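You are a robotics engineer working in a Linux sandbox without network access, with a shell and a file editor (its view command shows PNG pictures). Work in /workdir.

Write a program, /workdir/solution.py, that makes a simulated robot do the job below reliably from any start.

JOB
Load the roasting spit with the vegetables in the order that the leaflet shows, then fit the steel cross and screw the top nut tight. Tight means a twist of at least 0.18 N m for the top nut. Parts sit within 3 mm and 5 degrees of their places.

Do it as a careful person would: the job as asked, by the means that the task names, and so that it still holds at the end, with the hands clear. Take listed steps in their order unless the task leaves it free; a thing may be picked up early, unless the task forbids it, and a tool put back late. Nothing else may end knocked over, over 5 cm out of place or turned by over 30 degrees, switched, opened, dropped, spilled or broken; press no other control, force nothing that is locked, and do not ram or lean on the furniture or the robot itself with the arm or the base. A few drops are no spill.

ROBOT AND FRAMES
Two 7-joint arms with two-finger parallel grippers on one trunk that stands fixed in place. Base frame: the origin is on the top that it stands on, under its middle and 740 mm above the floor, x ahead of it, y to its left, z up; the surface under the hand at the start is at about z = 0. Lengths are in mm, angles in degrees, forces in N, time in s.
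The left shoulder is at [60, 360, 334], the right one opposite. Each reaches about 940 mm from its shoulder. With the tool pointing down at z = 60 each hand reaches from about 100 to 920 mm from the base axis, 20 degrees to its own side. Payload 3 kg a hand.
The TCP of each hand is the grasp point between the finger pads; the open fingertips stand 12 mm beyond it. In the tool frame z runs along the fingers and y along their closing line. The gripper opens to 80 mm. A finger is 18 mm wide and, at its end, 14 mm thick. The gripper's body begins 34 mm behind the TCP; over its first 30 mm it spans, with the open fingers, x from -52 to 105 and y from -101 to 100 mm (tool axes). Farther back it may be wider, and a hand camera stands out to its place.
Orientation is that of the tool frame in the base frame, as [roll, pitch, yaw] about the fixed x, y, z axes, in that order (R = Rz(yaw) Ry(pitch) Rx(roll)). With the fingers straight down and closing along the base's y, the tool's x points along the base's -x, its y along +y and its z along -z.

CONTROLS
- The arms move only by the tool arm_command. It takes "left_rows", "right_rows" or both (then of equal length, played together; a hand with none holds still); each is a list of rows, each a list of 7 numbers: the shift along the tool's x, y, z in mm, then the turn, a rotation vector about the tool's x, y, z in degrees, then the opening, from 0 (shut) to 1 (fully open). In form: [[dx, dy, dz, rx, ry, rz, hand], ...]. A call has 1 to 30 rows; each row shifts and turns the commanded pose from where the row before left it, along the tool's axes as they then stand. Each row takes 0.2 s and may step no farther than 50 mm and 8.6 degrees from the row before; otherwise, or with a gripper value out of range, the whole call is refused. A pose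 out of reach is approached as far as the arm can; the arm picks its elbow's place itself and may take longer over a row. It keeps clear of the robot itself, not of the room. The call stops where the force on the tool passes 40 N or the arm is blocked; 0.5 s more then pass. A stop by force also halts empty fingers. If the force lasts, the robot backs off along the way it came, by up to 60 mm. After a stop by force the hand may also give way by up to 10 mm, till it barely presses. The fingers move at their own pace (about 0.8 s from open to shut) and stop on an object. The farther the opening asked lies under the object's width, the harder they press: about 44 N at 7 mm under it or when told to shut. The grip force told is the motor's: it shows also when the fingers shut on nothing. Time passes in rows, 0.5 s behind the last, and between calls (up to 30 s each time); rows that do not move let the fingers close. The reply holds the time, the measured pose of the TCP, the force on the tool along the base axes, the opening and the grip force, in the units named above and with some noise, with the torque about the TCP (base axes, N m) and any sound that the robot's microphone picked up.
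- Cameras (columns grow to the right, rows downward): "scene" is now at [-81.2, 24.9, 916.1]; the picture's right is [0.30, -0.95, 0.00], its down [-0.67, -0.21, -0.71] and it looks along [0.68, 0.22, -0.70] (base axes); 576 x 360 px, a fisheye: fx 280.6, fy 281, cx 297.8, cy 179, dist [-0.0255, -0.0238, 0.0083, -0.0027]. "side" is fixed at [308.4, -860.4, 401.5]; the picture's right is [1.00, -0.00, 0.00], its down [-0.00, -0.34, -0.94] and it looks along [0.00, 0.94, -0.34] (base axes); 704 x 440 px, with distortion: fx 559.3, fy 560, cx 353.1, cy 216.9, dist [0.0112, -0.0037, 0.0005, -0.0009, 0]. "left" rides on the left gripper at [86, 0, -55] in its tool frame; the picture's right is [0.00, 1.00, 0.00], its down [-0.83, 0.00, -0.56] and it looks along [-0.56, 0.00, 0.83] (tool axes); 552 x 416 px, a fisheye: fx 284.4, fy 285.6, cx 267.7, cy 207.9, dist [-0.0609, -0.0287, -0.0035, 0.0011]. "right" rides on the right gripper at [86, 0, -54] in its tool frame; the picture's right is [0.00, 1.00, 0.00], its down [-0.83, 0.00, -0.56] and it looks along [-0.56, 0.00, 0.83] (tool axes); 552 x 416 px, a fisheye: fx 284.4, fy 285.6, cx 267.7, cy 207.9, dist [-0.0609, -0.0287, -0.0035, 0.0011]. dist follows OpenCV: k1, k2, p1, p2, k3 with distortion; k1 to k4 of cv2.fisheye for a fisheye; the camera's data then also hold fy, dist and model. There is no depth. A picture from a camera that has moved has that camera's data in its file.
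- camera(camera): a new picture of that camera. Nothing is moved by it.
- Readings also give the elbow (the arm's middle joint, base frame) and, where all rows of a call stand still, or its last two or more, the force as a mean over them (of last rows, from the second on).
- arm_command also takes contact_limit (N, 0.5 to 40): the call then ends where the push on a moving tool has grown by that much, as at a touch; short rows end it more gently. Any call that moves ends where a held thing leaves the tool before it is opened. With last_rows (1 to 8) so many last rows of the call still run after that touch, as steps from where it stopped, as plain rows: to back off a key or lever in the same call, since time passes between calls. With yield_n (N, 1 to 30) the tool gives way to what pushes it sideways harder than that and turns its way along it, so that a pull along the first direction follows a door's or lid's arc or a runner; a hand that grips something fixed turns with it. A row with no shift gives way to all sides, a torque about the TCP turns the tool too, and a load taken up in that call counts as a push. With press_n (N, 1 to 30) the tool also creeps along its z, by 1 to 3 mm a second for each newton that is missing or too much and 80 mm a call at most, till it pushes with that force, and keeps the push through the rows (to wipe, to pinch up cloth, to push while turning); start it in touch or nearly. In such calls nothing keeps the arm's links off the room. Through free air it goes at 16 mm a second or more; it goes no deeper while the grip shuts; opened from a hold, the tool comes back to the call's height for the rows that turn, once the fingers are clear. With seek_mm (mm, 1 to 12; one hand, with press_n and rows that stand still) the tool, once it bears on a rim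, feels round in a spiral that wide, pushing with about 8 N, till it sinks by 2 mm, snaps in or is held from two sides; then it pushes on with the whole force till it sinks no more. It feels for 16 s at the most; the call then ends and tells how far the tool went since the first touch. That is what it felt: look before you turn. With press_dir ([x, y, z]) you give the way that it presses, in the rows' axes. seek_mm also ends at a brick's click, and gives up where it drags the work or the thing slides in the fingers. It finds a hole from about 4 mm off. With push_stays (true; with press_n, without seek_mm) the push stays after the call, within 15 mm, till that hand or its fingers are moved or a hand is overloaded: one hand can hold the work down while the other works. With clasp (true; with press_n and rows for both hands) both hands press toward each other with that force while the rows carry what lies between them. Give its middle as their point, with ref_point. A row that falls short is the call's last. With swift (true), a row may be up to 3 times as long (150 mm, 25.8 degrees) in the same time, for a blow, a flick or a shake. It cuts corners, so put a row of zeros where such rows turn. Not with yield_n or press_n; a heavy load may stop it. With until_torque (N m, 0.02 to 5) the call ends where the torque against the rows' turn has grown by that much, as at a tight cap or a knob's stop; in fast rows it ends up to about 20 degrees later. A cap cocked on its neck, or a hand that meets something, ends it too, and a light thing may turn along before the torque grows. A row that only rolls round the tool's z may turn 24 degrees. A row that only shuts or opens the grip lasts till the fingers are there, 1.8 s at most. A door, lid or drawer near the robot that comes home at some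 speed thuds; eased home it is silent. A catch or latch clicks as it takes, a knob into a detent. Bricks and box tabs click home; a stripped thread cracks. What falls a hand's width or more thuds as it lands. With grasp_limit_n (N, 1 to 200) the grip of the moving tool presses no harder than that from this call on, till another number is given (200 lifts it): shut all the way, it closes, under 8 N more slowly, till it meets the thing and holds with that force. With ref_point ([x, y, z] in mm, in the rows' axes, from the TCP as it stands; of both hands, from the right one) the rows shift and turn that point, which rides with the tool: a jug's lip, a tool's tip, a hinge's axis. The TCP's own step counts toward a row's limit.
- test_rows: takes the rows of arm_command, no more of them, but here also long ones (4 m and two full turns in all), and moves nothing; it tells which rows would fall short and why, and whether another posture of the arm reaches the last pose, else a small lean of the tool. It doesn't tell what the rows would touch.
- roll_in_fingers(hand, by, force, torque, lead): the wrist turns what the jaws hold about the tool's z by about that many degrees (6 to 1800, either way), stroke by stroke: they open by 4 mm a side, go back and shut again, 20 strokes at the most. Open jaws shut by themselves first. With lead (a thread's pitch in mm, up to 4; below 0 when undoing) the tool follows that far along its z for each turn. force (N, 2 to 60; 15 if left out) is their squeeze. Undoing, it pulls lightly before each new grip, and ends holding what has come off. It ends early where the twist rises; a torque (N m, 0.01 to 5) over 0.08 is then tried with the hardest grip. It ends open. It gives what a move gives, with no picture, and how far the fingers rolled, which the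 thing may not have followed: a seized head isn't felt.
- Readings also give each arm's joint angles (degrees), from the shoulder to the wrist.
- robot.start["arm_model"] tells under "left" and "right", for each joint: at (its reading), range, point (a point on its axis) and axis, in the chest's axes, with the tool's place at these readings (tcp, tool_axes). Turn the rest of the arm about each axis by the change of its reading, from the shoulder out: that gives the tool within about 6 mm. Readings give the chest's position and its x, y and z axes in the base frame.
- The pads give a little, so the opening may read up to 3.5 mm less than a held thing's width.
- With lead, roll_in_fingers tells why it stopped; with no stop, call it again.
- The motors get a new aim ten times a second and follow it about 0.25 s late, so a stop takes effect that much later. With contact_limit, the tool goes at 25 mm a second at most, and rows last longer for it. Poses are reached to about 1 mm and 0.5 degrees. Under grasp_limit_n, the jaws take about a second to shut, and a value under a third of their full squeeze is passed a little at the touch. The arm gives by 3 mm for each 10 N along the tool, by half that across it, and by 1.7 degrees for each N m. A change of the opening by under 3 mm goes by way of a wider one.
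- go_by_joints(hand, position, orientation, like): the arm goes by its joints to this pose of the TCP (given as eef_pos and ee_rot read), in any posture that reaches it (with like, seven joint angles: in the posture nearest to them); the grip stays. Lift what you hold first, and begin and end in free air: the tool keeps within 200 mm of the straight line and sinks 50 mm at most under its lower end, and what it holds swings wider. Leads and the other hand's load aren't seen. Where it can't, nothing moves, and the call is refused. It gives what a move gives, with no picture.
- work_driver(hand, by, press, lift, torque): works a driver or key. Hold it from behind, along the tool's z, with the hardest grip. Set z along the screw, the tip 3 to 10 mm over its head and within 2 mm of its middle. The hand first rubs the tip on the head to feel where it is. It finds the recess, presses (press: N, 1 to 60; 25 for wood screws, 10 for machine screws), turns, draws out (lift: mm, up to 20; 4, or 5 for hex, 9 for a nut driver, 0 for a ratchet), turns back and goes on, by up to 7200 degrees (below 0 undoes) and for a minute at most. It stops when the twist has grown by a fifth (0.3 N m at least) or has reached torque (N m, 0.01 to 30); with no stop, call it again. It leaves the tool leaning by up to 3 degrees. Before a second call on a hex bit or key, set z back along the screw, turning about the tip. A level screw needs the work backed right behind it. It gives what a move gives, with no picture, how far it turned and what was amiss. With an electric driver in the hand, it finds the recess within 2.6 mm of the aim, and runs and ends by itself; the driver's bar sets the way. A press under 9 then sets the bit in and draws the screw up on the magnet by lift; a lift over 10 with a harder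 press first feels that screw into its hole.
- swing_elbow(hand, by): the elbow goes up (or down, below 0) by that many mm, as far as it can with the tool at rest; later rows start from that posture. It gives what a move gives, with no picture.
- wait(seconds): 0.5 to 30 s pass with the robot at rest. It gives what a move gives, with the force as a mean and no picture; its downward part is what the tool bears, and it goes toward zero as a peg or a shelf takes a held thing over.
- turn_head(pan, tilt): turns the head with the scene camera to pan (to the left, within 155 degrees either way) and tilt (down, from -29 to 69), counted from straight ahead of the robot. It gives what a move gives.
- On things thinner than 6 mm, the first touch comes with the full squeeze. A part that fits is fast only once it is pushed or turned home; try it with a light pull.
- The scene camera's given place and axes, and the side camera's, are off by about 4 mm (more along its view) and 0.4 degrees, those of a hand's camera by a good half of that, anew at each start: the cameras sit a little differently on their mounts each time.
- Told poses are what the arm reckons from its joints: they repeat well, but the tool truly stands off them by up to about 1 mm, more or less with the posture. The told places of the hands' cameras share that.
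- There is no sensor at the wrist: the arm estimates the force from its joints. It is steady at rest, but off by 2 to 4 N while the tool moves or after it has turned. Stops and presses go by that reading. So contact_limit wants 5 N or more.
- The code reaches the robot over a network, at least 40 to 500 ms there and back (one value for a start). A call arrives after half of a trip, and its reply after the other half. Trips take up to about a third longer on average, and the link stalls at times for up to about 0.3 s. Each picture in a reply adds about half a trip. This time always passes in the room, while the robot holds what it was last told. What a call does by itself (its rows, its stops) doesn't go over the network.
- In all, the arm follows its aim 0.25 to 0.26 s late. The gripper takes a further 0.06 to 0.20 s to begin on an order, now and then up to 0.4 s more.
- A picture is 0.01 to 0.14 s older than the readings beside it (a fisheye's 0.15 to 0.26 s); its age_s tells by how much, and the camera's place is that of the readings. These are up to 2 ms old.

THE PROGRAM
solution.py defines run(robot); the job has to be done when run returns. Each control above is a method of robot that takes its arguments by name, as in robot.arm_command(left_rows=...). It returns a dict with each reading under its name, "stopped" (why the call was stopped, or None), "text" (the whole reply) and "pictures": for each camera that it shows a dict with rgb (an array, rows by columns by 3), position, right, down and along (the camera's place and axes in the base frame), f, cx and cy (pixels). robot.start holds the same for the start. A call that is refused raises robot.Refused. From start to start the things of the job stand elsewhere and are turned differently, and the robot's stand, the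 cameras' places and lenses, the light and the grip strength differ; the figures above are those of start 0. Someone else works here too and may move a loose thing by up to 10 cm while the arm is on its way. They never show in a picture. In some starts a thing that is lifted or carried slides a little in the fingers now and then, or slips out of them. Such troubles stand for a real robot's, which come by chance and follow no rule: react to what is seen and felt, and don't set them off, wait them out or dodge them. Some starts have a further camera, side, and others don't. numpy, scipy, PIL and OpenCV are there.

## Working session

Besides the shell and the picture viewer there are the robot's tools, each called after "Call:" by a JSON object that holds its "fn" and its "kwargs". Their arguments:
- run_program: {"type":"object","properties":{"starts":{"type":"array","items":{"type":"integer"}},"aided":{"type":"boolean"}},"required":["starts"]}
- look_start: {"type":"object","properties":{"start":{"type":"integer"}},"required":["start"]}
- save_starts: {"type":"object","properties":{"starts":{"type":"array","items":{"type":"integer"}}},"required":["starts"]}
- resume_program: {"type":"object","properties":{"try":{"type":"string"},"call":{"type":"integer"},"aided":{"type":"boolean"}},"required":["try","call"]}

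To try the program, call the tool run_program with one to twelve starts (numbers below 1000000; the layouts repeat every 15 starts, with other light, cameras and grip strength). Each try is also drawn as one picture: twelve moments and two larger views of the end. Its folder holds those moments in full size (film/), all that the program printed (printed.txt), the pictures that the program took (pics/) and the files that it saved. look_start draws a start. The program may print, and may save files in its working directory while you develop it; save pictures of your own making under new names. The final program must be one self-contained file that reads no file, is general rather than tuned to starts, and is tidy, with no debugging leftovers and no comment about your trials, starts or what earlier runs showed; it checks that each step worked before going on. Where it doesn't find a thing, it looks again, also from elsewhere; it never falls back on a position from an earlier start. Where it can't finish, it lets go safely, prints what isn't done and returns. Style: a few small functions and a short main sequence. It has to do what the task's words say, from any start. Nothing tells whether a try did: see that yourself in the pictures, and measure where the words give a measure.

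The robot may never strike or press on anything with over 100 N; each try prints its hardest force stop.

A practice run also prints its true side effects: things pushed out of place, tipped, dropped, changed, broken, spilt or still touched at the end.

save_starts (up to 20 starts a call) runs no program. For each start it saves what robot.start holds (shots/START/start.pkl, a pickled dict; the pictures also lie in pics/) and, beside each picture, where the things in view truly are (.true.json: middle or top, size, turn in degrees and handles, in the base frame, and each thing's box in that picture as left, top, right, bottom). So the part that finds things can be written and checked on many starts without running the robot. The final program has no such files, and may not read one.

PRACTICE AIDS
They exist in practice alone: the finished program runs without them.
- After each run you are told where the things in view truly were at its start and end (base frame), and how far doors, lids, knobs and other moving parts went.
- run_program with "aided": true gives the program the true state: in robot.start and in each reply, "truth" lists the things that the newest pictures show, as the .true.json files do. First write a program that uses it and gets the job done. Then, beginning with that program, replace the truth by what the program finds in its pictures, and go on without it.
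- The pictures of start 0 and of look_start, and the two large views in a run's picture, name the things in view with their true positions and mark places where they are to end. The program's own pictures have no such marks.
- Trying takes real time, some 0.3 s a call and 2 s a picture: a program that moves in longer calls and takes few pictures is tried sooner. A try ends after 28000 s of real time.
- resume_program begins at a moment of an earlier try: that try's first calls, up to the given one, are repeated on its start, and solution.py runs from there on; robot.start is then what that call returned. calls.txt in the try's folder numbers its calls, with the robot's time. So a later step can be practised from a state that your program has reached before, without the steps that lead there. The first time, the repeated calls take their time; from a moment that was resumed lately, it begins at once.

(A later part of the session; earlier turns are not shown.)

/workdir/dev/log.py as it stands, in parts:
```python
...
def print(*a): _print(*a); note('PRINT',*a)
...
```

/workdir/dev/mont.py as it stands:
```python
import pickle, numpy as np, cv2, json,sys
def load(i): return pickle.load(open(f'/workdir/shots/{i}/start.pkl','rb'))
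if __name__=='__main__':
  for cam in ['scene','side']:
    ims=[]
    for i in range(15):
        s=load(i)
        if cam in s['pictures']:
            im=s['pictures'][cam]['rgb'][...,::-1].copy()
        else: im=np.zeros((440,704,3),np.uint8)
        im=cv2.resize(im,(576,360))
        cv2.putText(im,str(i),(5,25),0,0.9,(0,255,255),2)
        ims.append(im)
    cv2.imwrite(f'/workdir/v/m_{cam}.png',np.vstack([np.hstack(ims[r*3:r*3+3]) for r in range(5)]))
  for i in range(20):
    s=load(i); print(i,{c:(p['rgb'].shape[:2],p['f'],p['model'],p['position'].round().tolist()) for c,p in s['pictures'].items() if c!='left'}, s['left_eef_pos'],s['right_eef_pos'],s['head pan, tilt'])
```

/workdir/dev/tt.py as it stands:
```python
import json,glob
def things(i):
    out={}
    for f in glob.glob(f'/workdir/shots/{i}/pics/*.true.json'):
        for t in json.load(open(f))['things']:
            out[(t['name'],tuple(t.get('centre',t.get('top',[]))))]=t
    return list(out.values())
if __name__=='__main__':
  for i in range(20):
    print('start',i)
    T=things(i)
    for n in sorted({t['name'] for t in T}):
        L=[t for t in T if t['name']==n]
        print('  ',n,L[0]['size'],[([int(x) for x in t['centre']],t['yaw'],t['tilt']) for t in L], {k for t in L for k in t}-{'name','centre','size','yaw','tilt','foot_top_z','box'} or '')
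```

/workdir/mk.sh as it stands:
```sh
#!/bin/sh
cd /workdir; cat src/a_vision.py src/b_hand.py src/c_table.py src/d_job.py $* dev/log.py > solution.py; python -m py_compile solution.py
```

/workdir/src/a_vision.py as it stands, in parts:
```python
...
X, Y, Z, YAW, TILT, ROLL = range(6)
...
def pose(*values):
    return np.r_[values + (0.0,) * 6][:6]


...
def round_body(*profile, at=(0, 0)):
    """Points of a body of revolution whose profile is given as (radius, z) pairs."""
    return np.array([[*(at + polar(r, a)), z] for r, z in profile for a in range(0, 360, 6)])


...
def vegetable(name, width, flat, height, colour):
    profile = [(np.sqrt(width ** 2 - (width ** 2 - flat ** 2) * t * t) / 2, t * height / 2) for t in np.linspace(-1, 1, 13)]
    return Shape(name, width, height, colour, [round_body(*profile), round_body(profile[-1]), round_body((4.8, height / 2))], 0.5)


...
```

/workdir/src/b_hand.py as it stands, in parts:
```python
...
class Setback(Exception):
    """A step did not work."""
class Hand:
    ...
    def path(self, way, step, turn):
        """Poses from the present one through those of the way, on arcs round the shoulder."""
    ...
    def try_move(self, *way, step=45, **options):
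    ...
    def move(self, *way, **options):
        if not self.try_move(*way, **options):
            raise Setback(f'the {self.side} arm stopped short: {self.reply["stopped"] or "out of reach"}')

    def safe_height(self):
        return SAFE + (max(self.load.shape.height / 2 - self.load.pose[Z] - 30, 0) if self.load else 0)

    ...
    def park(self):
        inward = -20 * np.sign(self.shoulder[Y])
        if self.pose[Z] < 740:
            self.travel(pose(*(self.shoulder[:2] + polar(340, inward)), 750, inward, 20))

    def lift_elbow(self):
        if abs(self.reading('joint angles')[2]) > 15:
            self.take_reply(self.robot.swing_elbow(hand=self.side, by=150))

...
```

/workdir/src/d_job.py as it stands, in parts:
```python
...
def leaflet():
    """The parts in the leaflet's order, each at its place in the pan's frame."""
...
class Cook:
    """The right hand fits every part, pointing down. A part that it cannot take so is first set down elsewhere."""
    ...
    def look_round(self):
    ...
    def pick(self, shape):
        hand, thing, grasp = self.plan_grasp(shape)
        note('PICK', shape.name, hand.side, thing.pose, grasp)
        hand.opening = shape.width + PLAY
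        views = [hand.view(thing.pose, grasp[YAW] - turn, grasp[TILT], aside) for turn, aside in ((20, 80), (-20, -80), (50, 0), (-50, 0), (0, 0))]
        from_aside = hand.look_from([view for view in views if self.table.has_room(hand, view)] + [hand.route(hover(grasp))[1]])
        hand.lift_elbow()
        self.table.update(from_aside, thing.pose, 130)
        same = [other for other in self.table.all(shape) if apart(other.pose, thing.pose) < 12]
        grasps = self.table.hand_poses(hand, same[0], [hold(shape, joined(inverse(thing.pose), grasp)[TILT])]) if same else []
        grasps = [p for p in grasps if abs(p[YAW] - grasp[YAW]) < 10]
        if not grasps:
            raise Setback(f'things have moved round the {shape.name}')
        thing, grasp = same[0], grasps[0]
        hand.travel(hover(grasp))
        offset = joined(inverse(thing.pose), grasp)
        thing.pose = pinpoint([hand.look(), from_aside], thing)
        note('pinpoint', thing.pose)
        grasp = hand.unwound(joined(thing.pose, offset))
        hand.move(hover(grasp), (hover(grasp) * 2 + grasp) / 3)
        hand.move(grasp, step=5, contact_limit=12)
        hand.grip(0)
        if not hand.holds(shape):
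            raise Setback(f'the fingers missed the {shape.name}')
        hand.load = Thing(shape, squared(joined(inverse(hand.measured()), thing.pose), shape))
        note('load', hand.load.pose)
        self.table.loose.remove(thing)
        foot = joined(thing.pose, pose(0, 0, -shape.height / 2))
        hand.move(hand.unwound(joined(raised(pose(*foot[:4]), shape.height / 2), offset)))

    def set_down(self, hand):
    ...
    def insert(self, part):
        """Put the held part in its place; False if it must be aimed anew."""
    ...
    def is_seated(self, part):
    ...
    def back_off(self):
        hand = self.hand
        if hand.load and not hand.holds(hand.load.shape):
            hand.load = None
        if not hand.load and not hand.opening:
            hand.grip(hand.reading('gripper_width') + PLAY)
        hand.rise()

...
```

```bash
cd /workdir && cat dev/fake.py dev/vis.py dev/pics.py; ls dev runs; nproc
```

```text
import sys,os,time; sys.path.insert(0,'/workdir/dev'); os.makedirs('/tmp/fk/%d'%os.getpid(),exist_ok=True); os.chdir('/tmp/fk/%d'%os.getpid())
from mont import load as load_start
from tt import things
exec(compile(open('/workdir/solution.py').read(),'/workdir/solution.py','exec'))
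EX={0:((424,-297,80),(250,-200,10),(233,-335)),1:((398,-317,83),(204,-228,33),(239,-348)),11:((425,-259,93),(202,-217,12),(292,-404)),13:((424,-297,76),(212,-208,-24),(320,-338)),14:((402,-306,93),(261,-260,9),(160,-260)),2:((419,-268,80),(167,-229,2),(264,-321)),3:((398,-254,99),(194,-211,-25),(221,-337)),4:((425,-176,89),(183,-227,25),(241,-338)),5:((434,-299,93),(293,-205,-1),(364,-325)),6:((411,-273,76),(141,-92,4),(205,-296)),7:((430,20,93),(249,47,-8),(252,-73)),8:((411,28,74),(225,71,-21),(196,-72)),9:((401,-86,86),(210,-35,26),(172,-145))}
COL=dict(pan=(30,40,70),board=(70,150,70),rack=(170,110,50),sleeve=(30,28,26),skewer=(130,130,130),potato=(190,150,60),carrot=(230,120,20),onion=(110,20,60),cross=(150,150,150),nut=(30,30,30))
class Fake:
    class Refused(Exception): pass
    def __init__(s,i):
        s.start=load_start(i); T=things(i); s.st={k:v for k,v in s.start.items() if k.startswith(('left','right'))}; s.clock=0
        g=lambda n:[np.array(t['centre']) for t in T if n in t['name']]
        pan=[t for t in T if 'pan' in t['name']][0]; s.pan=pose(*pan['centre'][:2],0,pan['yaw']+90)
        on=np.array(sorted(g('onion'),key=lambda p:p[1])); d=(on[-1]-on[0]); yaw=np.degrees(np.arctan2(d[1],d[0])); back=np.r_[polar(74,yaw+90),0]
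        s.T=[Thing(BOARD,pose(*(on.mean(0)+back)[:2],4,yaw))]
        for k,sh in enumerate((ONION,CARROT,POTATO)):
            for o in on:
                p=o+k*back; c=[x for x in g(sh.name) if apart(x,p)<30]; s.T.append(Thing(sh,pose(*(c[0] if c else p)[:2],8+sh.height/2)))
        r,c,n=EX.get(i,EX[0]); r=pose(r[0],r[1],17,r[2]+180)
        s.T+=[Thing(RACK,r),Thing(CROSS,pose(*c[:2],9.5,c[2])),Thing(NUT,pose(*n,10)),Thing(SLEEVE,joined(r,pose(82,0,84.5)))]+[Thing(SKEWER,joined(r,pose(x,0,64,0,1,1))) for x in(-85,-45,-5,35)]
        s.held={}; s.lifts=0; s.hook=lambda s,h:None
    def tool(s,h): return Rotation.from_euler('xyz',s.st[h+'_ee_rot'],degrees=True).as_matrix()
    def hp(s,h): return pose_of(s.st[h+'_eef_pos'],s.tool(h)@Hand.DOWN)
    def rep(s,text='',stopped=None): return dict(s.st,text=text,stopped=stopped,clock=s.clock)
    def turn_head(s,**k): return s.rep()
    wait=turn_head
    def test_rows(s,**k):
        assert all(len(v)<=30 for v in k.values()); return dict(text='')
    def roll_in_fingers(s,hand,**k):
        t,_=s.held.pop(hand); t.pose[Z]=176; s.st[hand+'_gripper_width']=41; return s.rep('stopped: the twist at the wrist rose to the torque asked for')
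    def arm_command(s,**k):
        h='left' if 'left_rows' in k else 'right'; rows=np.array(k[h+'_rows']); assert len(rows)<=30
        for r in rows:
            assert np.linalg.norm(r[:3])<=50 and np.linalg.norm(r[3:6])<=8.6 and 0<=r[6]<=1
            R=s.tool(h); s.st[h+'_eef_pos']=(s.st[h+'_eef_pos']+R@r[:3]).round(2).tolist(); s.st[h+'_ee_rot']=(Rotation.from_matrix(R)*Rotation.from_rotvec(r[3:6],degrees=True)).as_euler('xyz',degrees=True).round(2).tolist(); s.clock+=.2
            p=s.hp(h)
            if r[6]==0 and h not in s.held and s.st[h+'_gripper_width']>0:
                for t in s.T:
                    l=joined(inverse(t.pose),p)
                    if t.shape not in(BOARD,RACK) and np.hypot(*l[:2])<12 and abs(l[Z])<t.shape.height/2+5: s.held[h]=(t,joined(inverse(p),t.pose)); s.lifts+=1
            if h in s.held and r[6]>0:
                t=s.held.pop(h)[0]
                if apart(t.pose,s.pan)<90: t.pose[Z]=t.shape.height/2+(12 if t.shape in RACK_SLOTS else max([38.2]+[o.pose[Z]+o.shape.height/2 for o in s.T if o is not t and o.shape is not SKEWER and apart(o.pose,t.pose)<5]))
            s.st[h+'_gripper_width']=s.held[h][0].shape.width-1 if h in s.held else r[6]*80
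            if h in s.held:
                s.held[h][0].pose=joined(p,s.held[h][1])
                if s.hook(s,h): s.st[h+'_gripper_width']=0; return s.rep(stopped='the thing left the tool')
        s.clock+=.5; return s.rep()
    def camera(s,camera):
        d=dict(s.start['pictures'][camera])
        if camera=='scene': A=axes(pose(0,0,0,10,24))@np.array([[0,-1,0],[-1,0,0],[0,0,-1.]]); d['position']=np.array([-20,0,900.])
        else:
            A=s.tool(camera)@np.array([[0,1,0],[-.83,0,-.56],[-.56,0,.83]]).T; d['position']=placed([Hand.CAMERA],s.hp(camera))[0]
        d['right'],d['down'],d['along']=A.T; pic=Picture(d); im=np.full(d['rgb'].shape,215,np.uint8); polys=[]
        for t in s.T+[Thing(replace(PAN,pieces=PAN.pieces+[POST]),s.pan)]:
            for j,pc in enumerate(t.shape.pieces):
                w=placed(pc,t.pose); px=pic.project(w); c=np.array(COL[t.shape.name])*(1 if j==0 else 1.3 if j%2 else .6)
                if t.shape.name=='pan' and j: c=(170,170,170)
                polys.append((w[:,2].max()+j*.01,cv2.convexHull(np.int32(np.c_[px.real,px.imag]*16*3+16)),c))
        im=im.repeat(3,0).repeat(3,1)
        for _,p,c in sorted(polys,key=lambda x:x[0]): cv2.fillConvexPoly(im,p,[float(x) for x in c],8,4)
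        d['rgb']=np.uint8(np.clip(cv2.resize(im,None,fx=1/3,fy=1/3,interpolation=cv2.INTER_AREA)+np.random.randn(*d['rgb'].shape)*3,0,255)); return dict(pictures={camera:d},text='')
if __name__=='__main__':
    for i in map(int,sys.argv[1:]):
        f=Fake(i); t=time.time(); _out.clear(); run(f); os.rename('log.txt',f'../log{i}.txt'); _print('layout',i,'clock %.0f'%f.clock,'lifts',f.lifts,'cpu %.0f'%(time.time()-t))
import sys,pickle,glob,time; sys.path.insert(0,'/workdir/dev')
for _f in ('a_vision','b_hand','c_table'): exec(compile(open(f'/workdir/src/{_f}.py').read(),f'/workdir/src/{_f}.py','exec'))
from cam import nice,tile
from mont import load
from tt import things
np.set_printoptions(precision=2, suppress=True, linewidth=170)
def canvas(d,s=2): return cv2.resize(nice(d['rgb']),None,fx=s,fy=s,interpolation=cv2.INTER_CUBIC)
def draw(im,pic,shape,p,s=2,col=(0,255,0),txt=None):
    px,_=pic.trace(pic.outline(shape,p),p)
    for q in px: cv2.circle(im,(int((q.real+.5)*s),int((q.imag+.5)*s)),1 if s>2 else 0,col,-1)
    if txt: q=px.mean(); cv2.putText(im,txt,(int(q.real*s)+5,int(q.imag*s)),0,.4,(0,255,255),1)
import json,os
class Run:
    def __init__(s,d):
        s.d=d if d.startswith('/') else '/workdir/runs/'+d; s.log=pickle.load(open(s.d+'/log.pkl','rb'))
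        fs=sorted([f for f in glob.glob(s.d+'/pics/*.png') if not os.path.basename(f).startswith('000_')],key=lambda f:int(os.path.basename(f).split('_')[0]))
        cams=[l for l in s.log if l[1]=='camera']; assert len(fs)==len(cams),(len(fs),len(cams))
        s.files={l[0]:f for l,f in zip(cams,fs)}; s.truth={l[0]:l[3].get('truth',[]) for l in cams}; s.looks={l[0]:l[3] for l in s.log if l[1]=='look'}; s.ns=list(s.files)
    def data(s,n):
        d=json.load(open(s.files[n][:-4]+'.json')); d['rgb']=cv2.imread(s.files[n])[...,::-1].copy(); return d
    def pic(s,n):
        d=s.data(n); p=Picture(d); p.data=d
        if n in s.looks: p=p.moved(s.looks[n]['position'],s.looks[n]['axes']); p.hand=s.looks[n]['hand']
        return p
from vis import *
r=Run(sys.argv[1]); ims=[]
for a in sys.argv[2:]:
    n=min(k for k in r.ns if k>=int(a)); im=nice(r.data(n)['rgb']); cv2.putText(im,str(n),(5,20),0,.7,(0,255,0),2); ims.append(im)
tile(ims,min(3,len(ims)))
dev:
a_vision_old.py
ba1.py
ba2.py
c0.npy
cam.py
e1.py
e2.py
e3.py
e4.py
e5.py
e6.py
e7.py
e8.py
e9.py
fake.py
held.py
kin.py
lib0.py
lib1.py
log.py
mont.py
o1.py
o2.py
o3.py
pics.py
rod.py
show.py
t1.py
t2.py
t3.py
t4.py
t5.py
t6.py
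t7.py
t8.py
t9.py
tt.py
vis.py

runs:
002_start0
003_start0
004_start0
005_start0
006_start0
007_start0
008_start1
008_start11
008_start13
008_start14
008_start2
008_start3
008_start4
008_start5
008_start6
008_start7
008_start8
008_start9
009_start0
009_start1
009_start2
009_start7
010_start0
010_start1
010_start3
010_start4
2
```

```bash
cd /workdir && ls runs/009_start2 && cat > dev/elb.py <<'E'
import sys,pickle,numpy as np
for d in sys.argv[1:]:
    L=pickle.load(open(f'/workdir/runs/{d}/log.pkl','rb'))
    for h in('left','right'):
        r=[(l[0],l[3][h+'_elbow'],l[3][h+'_joint angles'],l[3][h+'_eef_pos']) for l in L if l[1]!='look' and h+'_elbow' in l[3]]
        m=min(r,key=lambda x:x[1][2]); q=max(r,key=lambda x:abs(x[2][2]))
        print(d,h,'lowest',m,'\n     maxq3',q)
E
python dev/elb.py 009_start0 009_start1 009_start2 009_start7; grep -n "swin" runs/009_start7/log.txt | head -5 | cut -c1-420; grep -n -B3 -A3 -i "left the\|thud" runs/009_start2/log.txt | cut -c1-330 | head -30; python - <<'E'
import sys; sys.path.insert(0,'/workdir/dev')
from mont import load
s=load(0); print(s['arm_model']['right'])
E
```

```text
calls.txt
film
film.png
log.pkl
log.txt
pics
printed.txt
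solution.py
009_start0 left lowest (351, [200.0, 320.0, 626.3], [14.4, 11.9, 2.8, 160.9, -24.4, 38.7, -4.5], [304.1, 308.2, 33.8]) 
     maxq3 (16, [-31.9, 267.1, 633.1], [-9.1, -24.5, 70.4, 144.5, 31.3, 48.8, 118.7], [275.9, -25.2, 225.0])
009_start0 right lowest (402, [233.0, -88.1, 386.2], [46.9, 70.5, 46.2, 69.2, -51.4, 60.5, -67.2], [236.9, 364.4, 34.7]) 
     maxq3 (393, [218.0, -418.9, 613.8], [-48.0, 32.9, 109.3, 146.9, -39.9, 52.5, -42.6], [257.4, 15.3, 224.8])
009_start1 left lowest (16, [-28.9, 261.9, 632.8], [-11.3, -23.8, 73.8, 142.7, 31.2, 48.9, 118.9], [270.5, -39.8, 224.7]) 
     maxq3 (16, [-28.9, 261.9, 632.8], [-11.3, -23.8, 73.8, 142.7, 31.2, 48.9, 118.9], [270.5, -39.8, 224.7])
009_start1 right lowest (191, [270.9, -153.8, 475.8], [35.5, 51.7, 33.1, 97.4, -39.0, 43.1, -15.7], [335.8, 239.7, 31.2]) 
     maxq3 (198, [11.0, -304.0, 652.1], [14.6, -14.7, 53.8, 165.2, 28.2, 26.4, 6.1], [223.9, -57.8, 132.7])
009_start2 left lowest (474, [221.0, 372.9, 618.0], [-5.6, 15.1, 2.2, 161.5, -4.0, 3.3, 14.5], [415.5, 373.3, 32.7]) 
     maxq3 (16, [1.0, 223.1, 624.9], [-33.2, -23.8, 87.6, 135.5, 31.7, 50.4, 118.8], [337.2, -44.2, 225.3])
009_start2 right lowest (435, [236.0, -85.1, 355.1], [45.9, 77.0, 52.0, 63.2, -69.6, 57.5, -122.6], [269.6, 400.3, 34.6]) 
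     maxq3 (503, [230.1, -431.2, 604.2], [-48.5, 35.0, 103.5, 143.2, -43.0, 54.9, -51.2], [315.8, 0.9, 225.3])
009_start7 left lowest (16, [-60.0, 129.1, 530.9], [-44.4, -54.7, 77.5, 143.3, 39.9, 77.5, 118.6], [372.2, 160.6, 224.9]) 
     maxq3 (146, [243.0, 293.0, 596.0], [-143.0, -24.8, 136.0, 156.4, 73.9, 17.7, -18.6], [372.2, 496.6, 30.5])
009_start7 right lowest (164, [88.7, -47.1, 422.1], [-83.9, -64.4, 130.6, 89.9, 57.7, 54.1, 13.7], [438.4, 204.9, 25.3]) 
     maxq3 (283, [69.0, -510.1, 624.0], [-99.5, 40.3, 156.1, 89.2, -29.3, 109.3, 24.9], [380.1, -243.5, 749.7])
187-   #147 255s/405 arm_ r  [386.0, 148.1, 31.6] [179.8, -0.1, -62.0] F [1.8, -1.1, 1.0] Mz -0.01 w 39.0 41.8 q [47, 38, 10, 113, -12, 30, -52]
188-   #148 test_rows right every row is in reach
189-INSERT onion [381.4  19.3  55.2   2.3   0.    0. ] [381.4  19.3 133.   47.3  -0.1   0. ]
190:   #149 257s/409 arm_ r  [385.7, 134.9, 226.4] [-179.7, 0.1, -68.5] F [-1.1, 0.8, 1.7] Mz -0.08 w 0.0 31.5 q [42, 15, 15, 116, -5, 49, -51] stopped in row 8 (right hand): the held thing left the tool; the commanded pose is now the measured one
191:PRINT onion: the right arm stopped short: stopped in row 8 (right hand): the held thing left the tool; the commanded pose is now the measured one
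192-   #150 258s/410 arm_ r  [385.6, 135.2, 226.3] [-179.7, 0.1, -68.5] F [-1.4, 0.4, 1.7] Mz -0.09 w 17.9 0.0 q [42, 15, 15, 116, -5, 49, -51]
193-   #151 260s/411 arm_ r  [385.6, 135.2, 226.3] [-179.7, 0.1, -68.5] F [-1.4, 0.4, 1.8] Mz -0.07 w 17.9 0.0 q [42, 15, 15, 116, -5, 49, -51]
194-   #152 test_rows right every row is in reach
--
297-   #229 376s/592 arm_ r  [246.3, 253.3, 35.0] [179.9, 0.2, -62.2] F [-0.4, -0.3, -0.6] Mz -0.06 w 37.8 40.8 q [63, 42, 10, 105, -12, 34, -37]
298-   #230 test_rows right every row is in reach
299-INSERT potato [384.8 -62.6  57.2   2.3   0.    0. ] [384.4 -62.3 133.  137.3   0.2   0. ]
300:   #231 379s/596 arm_ r  [308.0, 160.2, 224.8] [-179.8, 0.2, -56.4] F [0.2, -1.1, 1.8] Mz -0.02 w 0.0 32.0 q [49, 12, 16, 120, -4, 48, -56] heard: thud stopped in row 10 (right hand): the held thing left the tool; the commanded pose is now the measured one
301:PRINT potato: the right arm stopped short: stopped in row 10 (right hand): the held thing left the tool; the commanded pose is now the measured one
302-   #232 380s/597 arm_ r  [307.4, 161.1, 225.2] [-179.8, 0.1, -56.4] F [1.6, -2.8, 1.6] Mz -0.04 w 17.9 0.0 q [49, 12, 16, 120, -4, 48, -56]
303-   #233 381s/598 arm_ r  [307.4, 161.1, 225.2] [-179.8, 0.1, -56.4] F [1.8, -2.6, 1.5] Mz -0.02 w 17.9 0.0 q [49, 12, 16, 120, -4, 48, -56]
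304-   #234 test_rows right every row is in reach
{'at': [36.45, 20.12, 4.65, 97.49, -1.8, 62.43, 41.63], 'range': [[-164.0, 164.0], [-99.0, 99.0], [-164.0, 164.0], [6.0, 174.0], [-164.0, 164.0], [-33.0, 179.0], [-209.0, 119.0]], 'point': [[60.0, -360.0, 0.0], [60.0, -360.0, 0.0], [147.4, -295.4, 296.8], [205.5, -244.2, 268.5], [490.2, 5.6, 164.1], [490.2, 5.6, 164.1], [555.9, 64.1, 57.1]], 'axis': [[0.0, 0.0, 1.0], [-0.5942, 0.8043, 0.0], [0.2766, 0.2043, 0.939], [-0.6535, 0.7564, 0.0279], [0.6625, 0.5894, -0.4623], [-0.6646, 0.7472, 0.0001], [0.0004, 0.0005, -1.0]], 'slides': [False, False, False, False, False, False, False], 'tcp': [556.0, 64.2, -42.9], 'tool_axes': [[-1.0, -0.0004, -0.0004], [-0.0004, 1.0, 0.0005], [0.0004, 0.0005, -1.0]]}
```

View /workdir/start0/pics/000_scene.png

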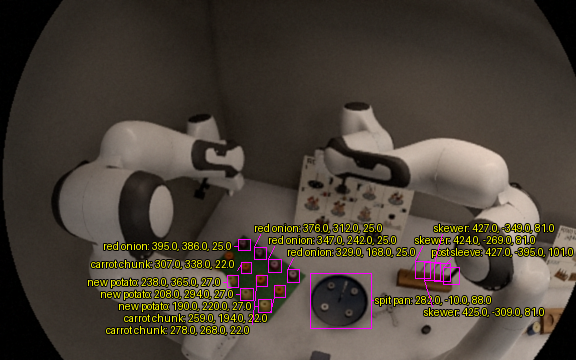

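```bash
cd /workdir && grep -h -B2 "swin" runs/010_start*/log.txt | grep -v "camera\|^--" | cut -c1-300 | head -16; echo; grep -h -B2 -A1 "contact_limit': 12.*stopped" runs/010_start*/log.txt | cut -c1-360; grep -h "contact_limit': 12" runs/009_start0/log.txt | cut -c1-200 | head -8; cat dev/kin.py | head -30
```

```text
   #39 89s/139 arm_ r  [254.5, 132.7, 225.3] [-179.8, -0.1, -80.2] F [-3.5, -1.6, -1.1] Mz -0.09 w 58.1 0.0 q [38, 6, 30, 129, -4, 46, -28]
   #41 90s/142 swin r {'hand': 'right', 'by': 150} [254.7, 132.6, 225.3] [-179.8, -0.1, -80.3] F [-2.5, -2.1, -1.7] Mz -0.04 w 58.1 0.0 q [38, 6, 30, 129, -4, 46, -28] right hand out of reach, approached as far as the arm can: row 1
   #52 105s/164 arm_ r  [177.3, 181.0, 225.3] [179.9, 0.0, -95.3] F [1.7, 1.2, 0.9] Mz 0.12 w 49.4 0.0 q [42, 11, 36, 124, -8, 47, -1]
   #54 106s/166 swin r {'hand': 'right', 'by': 150} [177.5, 180.9, 225.3] [179.9, 0.1, -95.2] F [1.5, 1.6, 0.5] Mz 0.19 w 49.4 0.0 q [42, 11, 36, 124, -8, 47, -1] right hand out of reach, approached as far as the arm can: row 1
   #66 122s/187 arm_ r  [268.0, 248.0, 225.0] [-180.0, -0.3, -55.3] F [1.6, 0.0, -0.6] Mz 0.29 w 58.1 0.1 q [39, 27, 36, 103, -19, 56, -42]
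   #68 123s/191 swin r {'hand': 'right', 'by': 150} [268.0, 247.9, 225.1] [-180.0, -0.3, -55.3] F [-1.5, 0.5, -1.9] Mz 0.17 w 58.1 0.0 q [52, 24, 22, 104, -11, 54, -47] right hand out of reach, approached as far as the arm can: row 1
   #79 137s/210 arm_ r  [265.4, 227.9, 225.0] [179.8, -0.2, -95.2] F [0.3, 0.2, -1.4] Mz -0.08 w 58.1 0.0 q [54, 20, 18, 109, -8, 52, -9]
   #81 139s/214 swin r {'hand': 'right', 'by': 150} [265.4, 227.8, 225.0] [179.8, -0.2, -95.2] F [0.2, -0.1, -0.2] Mz -0.08 w 58.1 0.1 q [54, 20, 18, 109, -8, 52, -9] right hand out of reach, approached as far as the arm can: row 1
   #92 154s/233 arm_ r  [202.5, 234.5, 225.2] [-179.9, 0.1, -80.5] F [1.0, -1.8, -1.2] Mz 0.12 w 49.4 0.1 q [56, 19, 22, 112, -9, 51, -17]
   #94 155s/236 swin r {'hand': 'right', 'by': 150} [202.6, 234.5, 225.1] [-179.9, 0.1, -80.5] F [0.6, -1.8, -0.5] Mz 0.15 w 49.4 0.0 q [55, 19, 22, 112, -9, 51, -17] right hand out of reach, approached as far as the arm can: row 1
   #103 181s/267 arm_ l  [187.2, -270.1, 225.5] [179.7, 0.2, 50.5] F [-0.8, 0.0, -1.2] Mz 0.07 w 51.0 0.1 q [46, 27, 37, 104, -20, 55, -39]
   #105 182s/270 swin l {'hand': 'left', 'by': 150} [187.4, -270.1, 225.7] [179.7, 0.2, 50.5] F [-1.6, 0.4, -1.1] Mz 0.13 w 51.0 0.1 q [53, 25, 28, 104, -14, 54, -42] left hand out of reach, approached as far as the arm can: row 1
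   #116 200s/290 arm_ l  [320.6, -114.2, 225.3] [-179.7, -0.1, 147.0] F [0.8, -1.8, 0.5] Mz -0.19 w 46.4 0.0 q [46, 7, 16, 127, -2, 46, 30]
   #118 201s/293 swin l {'hand': 'left', 'by': 150} [320.6, -114.3, 225.3] [-179.7, -0.1, 147.0] F [1.0, -1.6, 0.6] Mz -0.26 w 46.4 0.0 q [46, 7, 16, 127, -2, 46, 30] left hand out of reach, approached as far as the arm can: row 1
   #39 92s/145 arm_ r  [228.4, 153.3, 224.6] [-179.8, -0.1, -95.1] F [1.0, 3.3, -5.2] Mz 0.22 w 58.1 0.1 q [38, 8, 34, 127, -6, 46, -8]
   #41 93s/148 swin r {'hand': 'right', 'by': 150} [228.6, 153.2, 224.7] [-179.8, -0.1, -95.2] F [0.5, 2.9, -5.3] Mz 0.18 w 58.1 0.1 q [38, 8, 34, 127, -6, 46, -8] right hand out of reach, approached as far as the arm can: row 1

pinpoint [277.2 268.3  23.5   0.9   0.    0. ]
   #97 165s/252 arm_ r  [276.8, 268.3, 68.7] [179.8, -0.1, -59.0] F [-2.5, -1.7, 0.5] Mz 0.12 w 49.4 0.0 q [55, 42, 17, 99, -18, 41, -39]
   #98 167s/254 arm_ r {'contact_limit': 12} [277.1, 268.7, 53.2] [179.6, -0.1, -59.0] F [1.6, -0.3, 1.5] Mz -0.21 w 49.4 0.0 q [55, 44, 17, 98, -18, 40, -39] stopped in row 7 (right hand): the force on the tool changed by as much as was asked; the commanded pose now lies on the row's line, as far along as the tool got
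PRINT the right arm stopped short: stopped in row 7 (right hand): the force on the tool changed by as much as was asked; the commanded pose now lies on the row's line, as far along as the tool got
--
pinpoint [310.4 122.4  14.5   2.3   0.    0. ]
   #94 161s/243 arm_ r  [310.0, 122.5, 59.7] [179.8, 0.1, -102.7] F [0.4, 1.9, -0.3] Mz -0.15 w 49.2 0.0 q [56, 27, 6, 128, -6, 25, -11]
   #95 163s/245 arm_ r {'contact_limit': 12} [310.1, 122.3, 47.3] [179.7, 0.1, -102.7] F [1.5, -3.0, 2.2] Mz -0.01 w 49.2 0.4 q [56, 29, 6, 127, -6, 24, -11] stopped in row 5 (right hand): the force on the tool changed by as much as was asked; the commanded pose now lies on the row's line, as far along as the tool got
PRINT the right arm stopped short: stopped in row 5 (right hand): the force on the tool changed by as much as was asked; the commanded pose now lies on the row's line, as far along as the tool got
   #44 96s/169 arm_ r {'contact_limit': 12} [427.9, -393.9, 161.4] [-179.8, -0.1, -133.1] F [-1.0, -1.4, 0.7] Mz -0.11 w 36.2 0.0 q [11, -12, -18, 162, -8, 30, -47]
   #65 132s/232 arm_ r {'contact_limit': 12} [426.6, -350.2, 141.4] [179.0, 1.3, -118.6] F [-1.2, -0.3, 1.2] Mz 0.18 w 24.0 0.0 q [12, -8, -11, 162, 0, 26, -61]
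   #85 160s/275 arm_ r {'contact_limit': 12} [424.4, -310.8, 140.7] [179.0, 1.6, -118.5] F [0.3, -0.5, 0.5] Mz -0.12 w 24.3 0.1 q [9, -8, -2, 162, 4, 26, -58]
   #105 188s/318 arm_ r {'contact_limit': 12} [423.8, -270.5, 140.2] [178.6, 1.2, -118.7] F [-1.0, -1.0, -0.2] Mz 0.15 w 24.3 0.1 q [11, -6, 2, 161, 5, 26, -52]
   #125 215s/362 arm_ r {'contact_limit': 12} [423.6, -230.9, 139.9] [178.0, 0.0, -148.5] F [1.0, 0.8, 1.6] Mz -0.26 w 24.3 0.1 q [2, -5, 18, 158, 8, 27, -18]
   #145 241s/401 arm_ r {'contact_limit': 12} [329.1, 168.0, 31.6] [179.8, -0.2, -60.8] F [-2.2, 1.3, 2.9] Mz -0.16 w 58.3 0.1 q [39, 39, 22, 115, -28, 31, -38]
   #165 268s/446 arm_ r {'contact_limit': 12} [189.9, 219.3, 34.5] [180.0, -0.1, -61.7] F [-2.4, 1.4, -1.8] Mz 0.04 w 58.3 0.1 q [49, 40, 27, 114, -33, 33, -19]
   #185 295s/489 arm_ r {'contact_limit': 12} [346.5, 241.1, 31.6] [179.8, -0.1, -75.4] F [-1.2, 0.4, -0.6] Mz -0.23 w 57.8 0.1 q [40, 50, 27, 96, -32, 42, -21]
import sys; sys.path.insert(0,'/workdir/dev')
from lib0 import *
from mont import load
from scipy.optimize import least_squares
S=load(0)
class Arm:
    def __init__(s,h,S=S):
        m=S['arm_model'][h]; A=np.array(S['chest axes']); c=np.array(S['chest position'])
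        s.q0=np.array(m['at']); s.rng=np.array(m['range']); s.pt=c+np.array(m['point'])@A; s.ax=np.array(m['axis'])@A; s.ax/=np.linalg.norm(s.ax,axis=1)[:,None]
        s.tcp=c+np.array(m['tcp'])@A; s.R=(np.array(m['tool_axes'])@A).T
    def fk(s,q):
        R=np.eye(3); t=np.zeros(3); pts=[]; axs=[]
        Rs=Rot.from_rotvec(s.ax*(q-s.q0)[:,None],degrees=True).as_matrix()
        for i in range(7):
            pts.append(R@s.pt[i]+t); axs.append(R@s.ax[i])
            t=t+R@(s.pt[i]-Rs[i]@s.pt[i]); R=R@Rs[i]
        return R@s.tcp+t,R@s.R,np.array(pts),np.array(axs)
    def ik(s,p,R,q,q3=None,margin=0):
        def f(q):
            a,b,_,_=s.fk(q); return np.r_[a-p,5*Rot.from_matrix(b@R.T).as_rotvec(degrees=True),0 if q3 is None else q[2]-q3]
        lo,hi=s.rng[:,0]+margin,s.rng[:,1]-margin
        r=least_squares(f,np.clip(q,lo+.1,hi-.1),bounds=(lo,hi),max_nfev=60); return r.x,np.linalg.norm(r.fun)
if __name__=='__main__':
    a=Arm('left')
    for z in(25,100,200):
      for r in (145,170,200,230,260,290,330):
        out=[]
        for t in(0,-10,-20,-25,-30,-35,-40,-45):
            q,e=a.ik(np.array([60+r,360,z]),att(0,t),np.array([0,-10,0,160,0,50,0.]),0)
            out.append('%4.0f/%3.0f/%3.0f%s'%(q[1],q[3],q[5],'*' if e>1 else ' '))
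```

```bash
cd /workdir && python - <<'E'
import re
p='src/b_hand.py'; s=open(p).read()
s=s.replace("""    def safe_height(self):""","""    def feel_way(self, goal, slack=3):
        \"\"\"Go gently toward the goal till something is in the way; tells whether the hand got there.\"\"\"
        while True:
            start = self.pose
            if self.try_move(goal, step=4, contact_limit=10) or np.linalg.norm((goal - self.pose)[:3]) < slack:
                return True
            if np.linalg.norm((start - self.pose)[:3]) < 3:
                return False

    def safe_height(self):""")
s=s.replace("[2]) > 15:","[2]) > 40:")
open(p,'w').write(s)
p='src/d_job.py'; s=open(p).read()
s=s.replace("""        hand.move(grasp, step=5, contact_limit=12)
""","""        if not hand.feel_way(grasp):
            raise Setback(f'something is in the way of the {shape.name}')
""")
open(p,'w').write(s)
p='src/a_vision.py'; s=open(p).read()
s=s.replace("round_body((4.8, height / 2))], 0.5)","round_body((4.8, height / 2))], 0.55)")
open(p,'w').write(s)
E
cat > dev/e10.py <<'E'


def run(robot):
    cook, parts = Cook(robot), leaflet()
    cook.look_round()
    for part in parts:
        fails = 0
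        while fails < 3:
            try:
                if not cook.hand.load:
                    cook.pick(part.shape)
                elif cook.hand is cook.left or abs(cook.hand.load.pose[TILT]) > 8:
                    cook.set_down(cook.hand)
                elif cook.insert(part):
                    cook.is_seated(part); cook.table.fitted.append(part)
                    break
                else: fails += 1
            except Setback as setback:
                print(robot.n, f'{part.shape.name}: {str(setback)[-110:][:70] if len(str(setback)) > 110 else setback}')
                cook.back_off(); fails += 1
        if cook.hand.load: break
    cook.hand.park()
E
./mk.sh dev/e10.py && python dev/fake.py 3 | tail -3
```

```text
layout 3 clock 683 lifts 25 cpu 97
```

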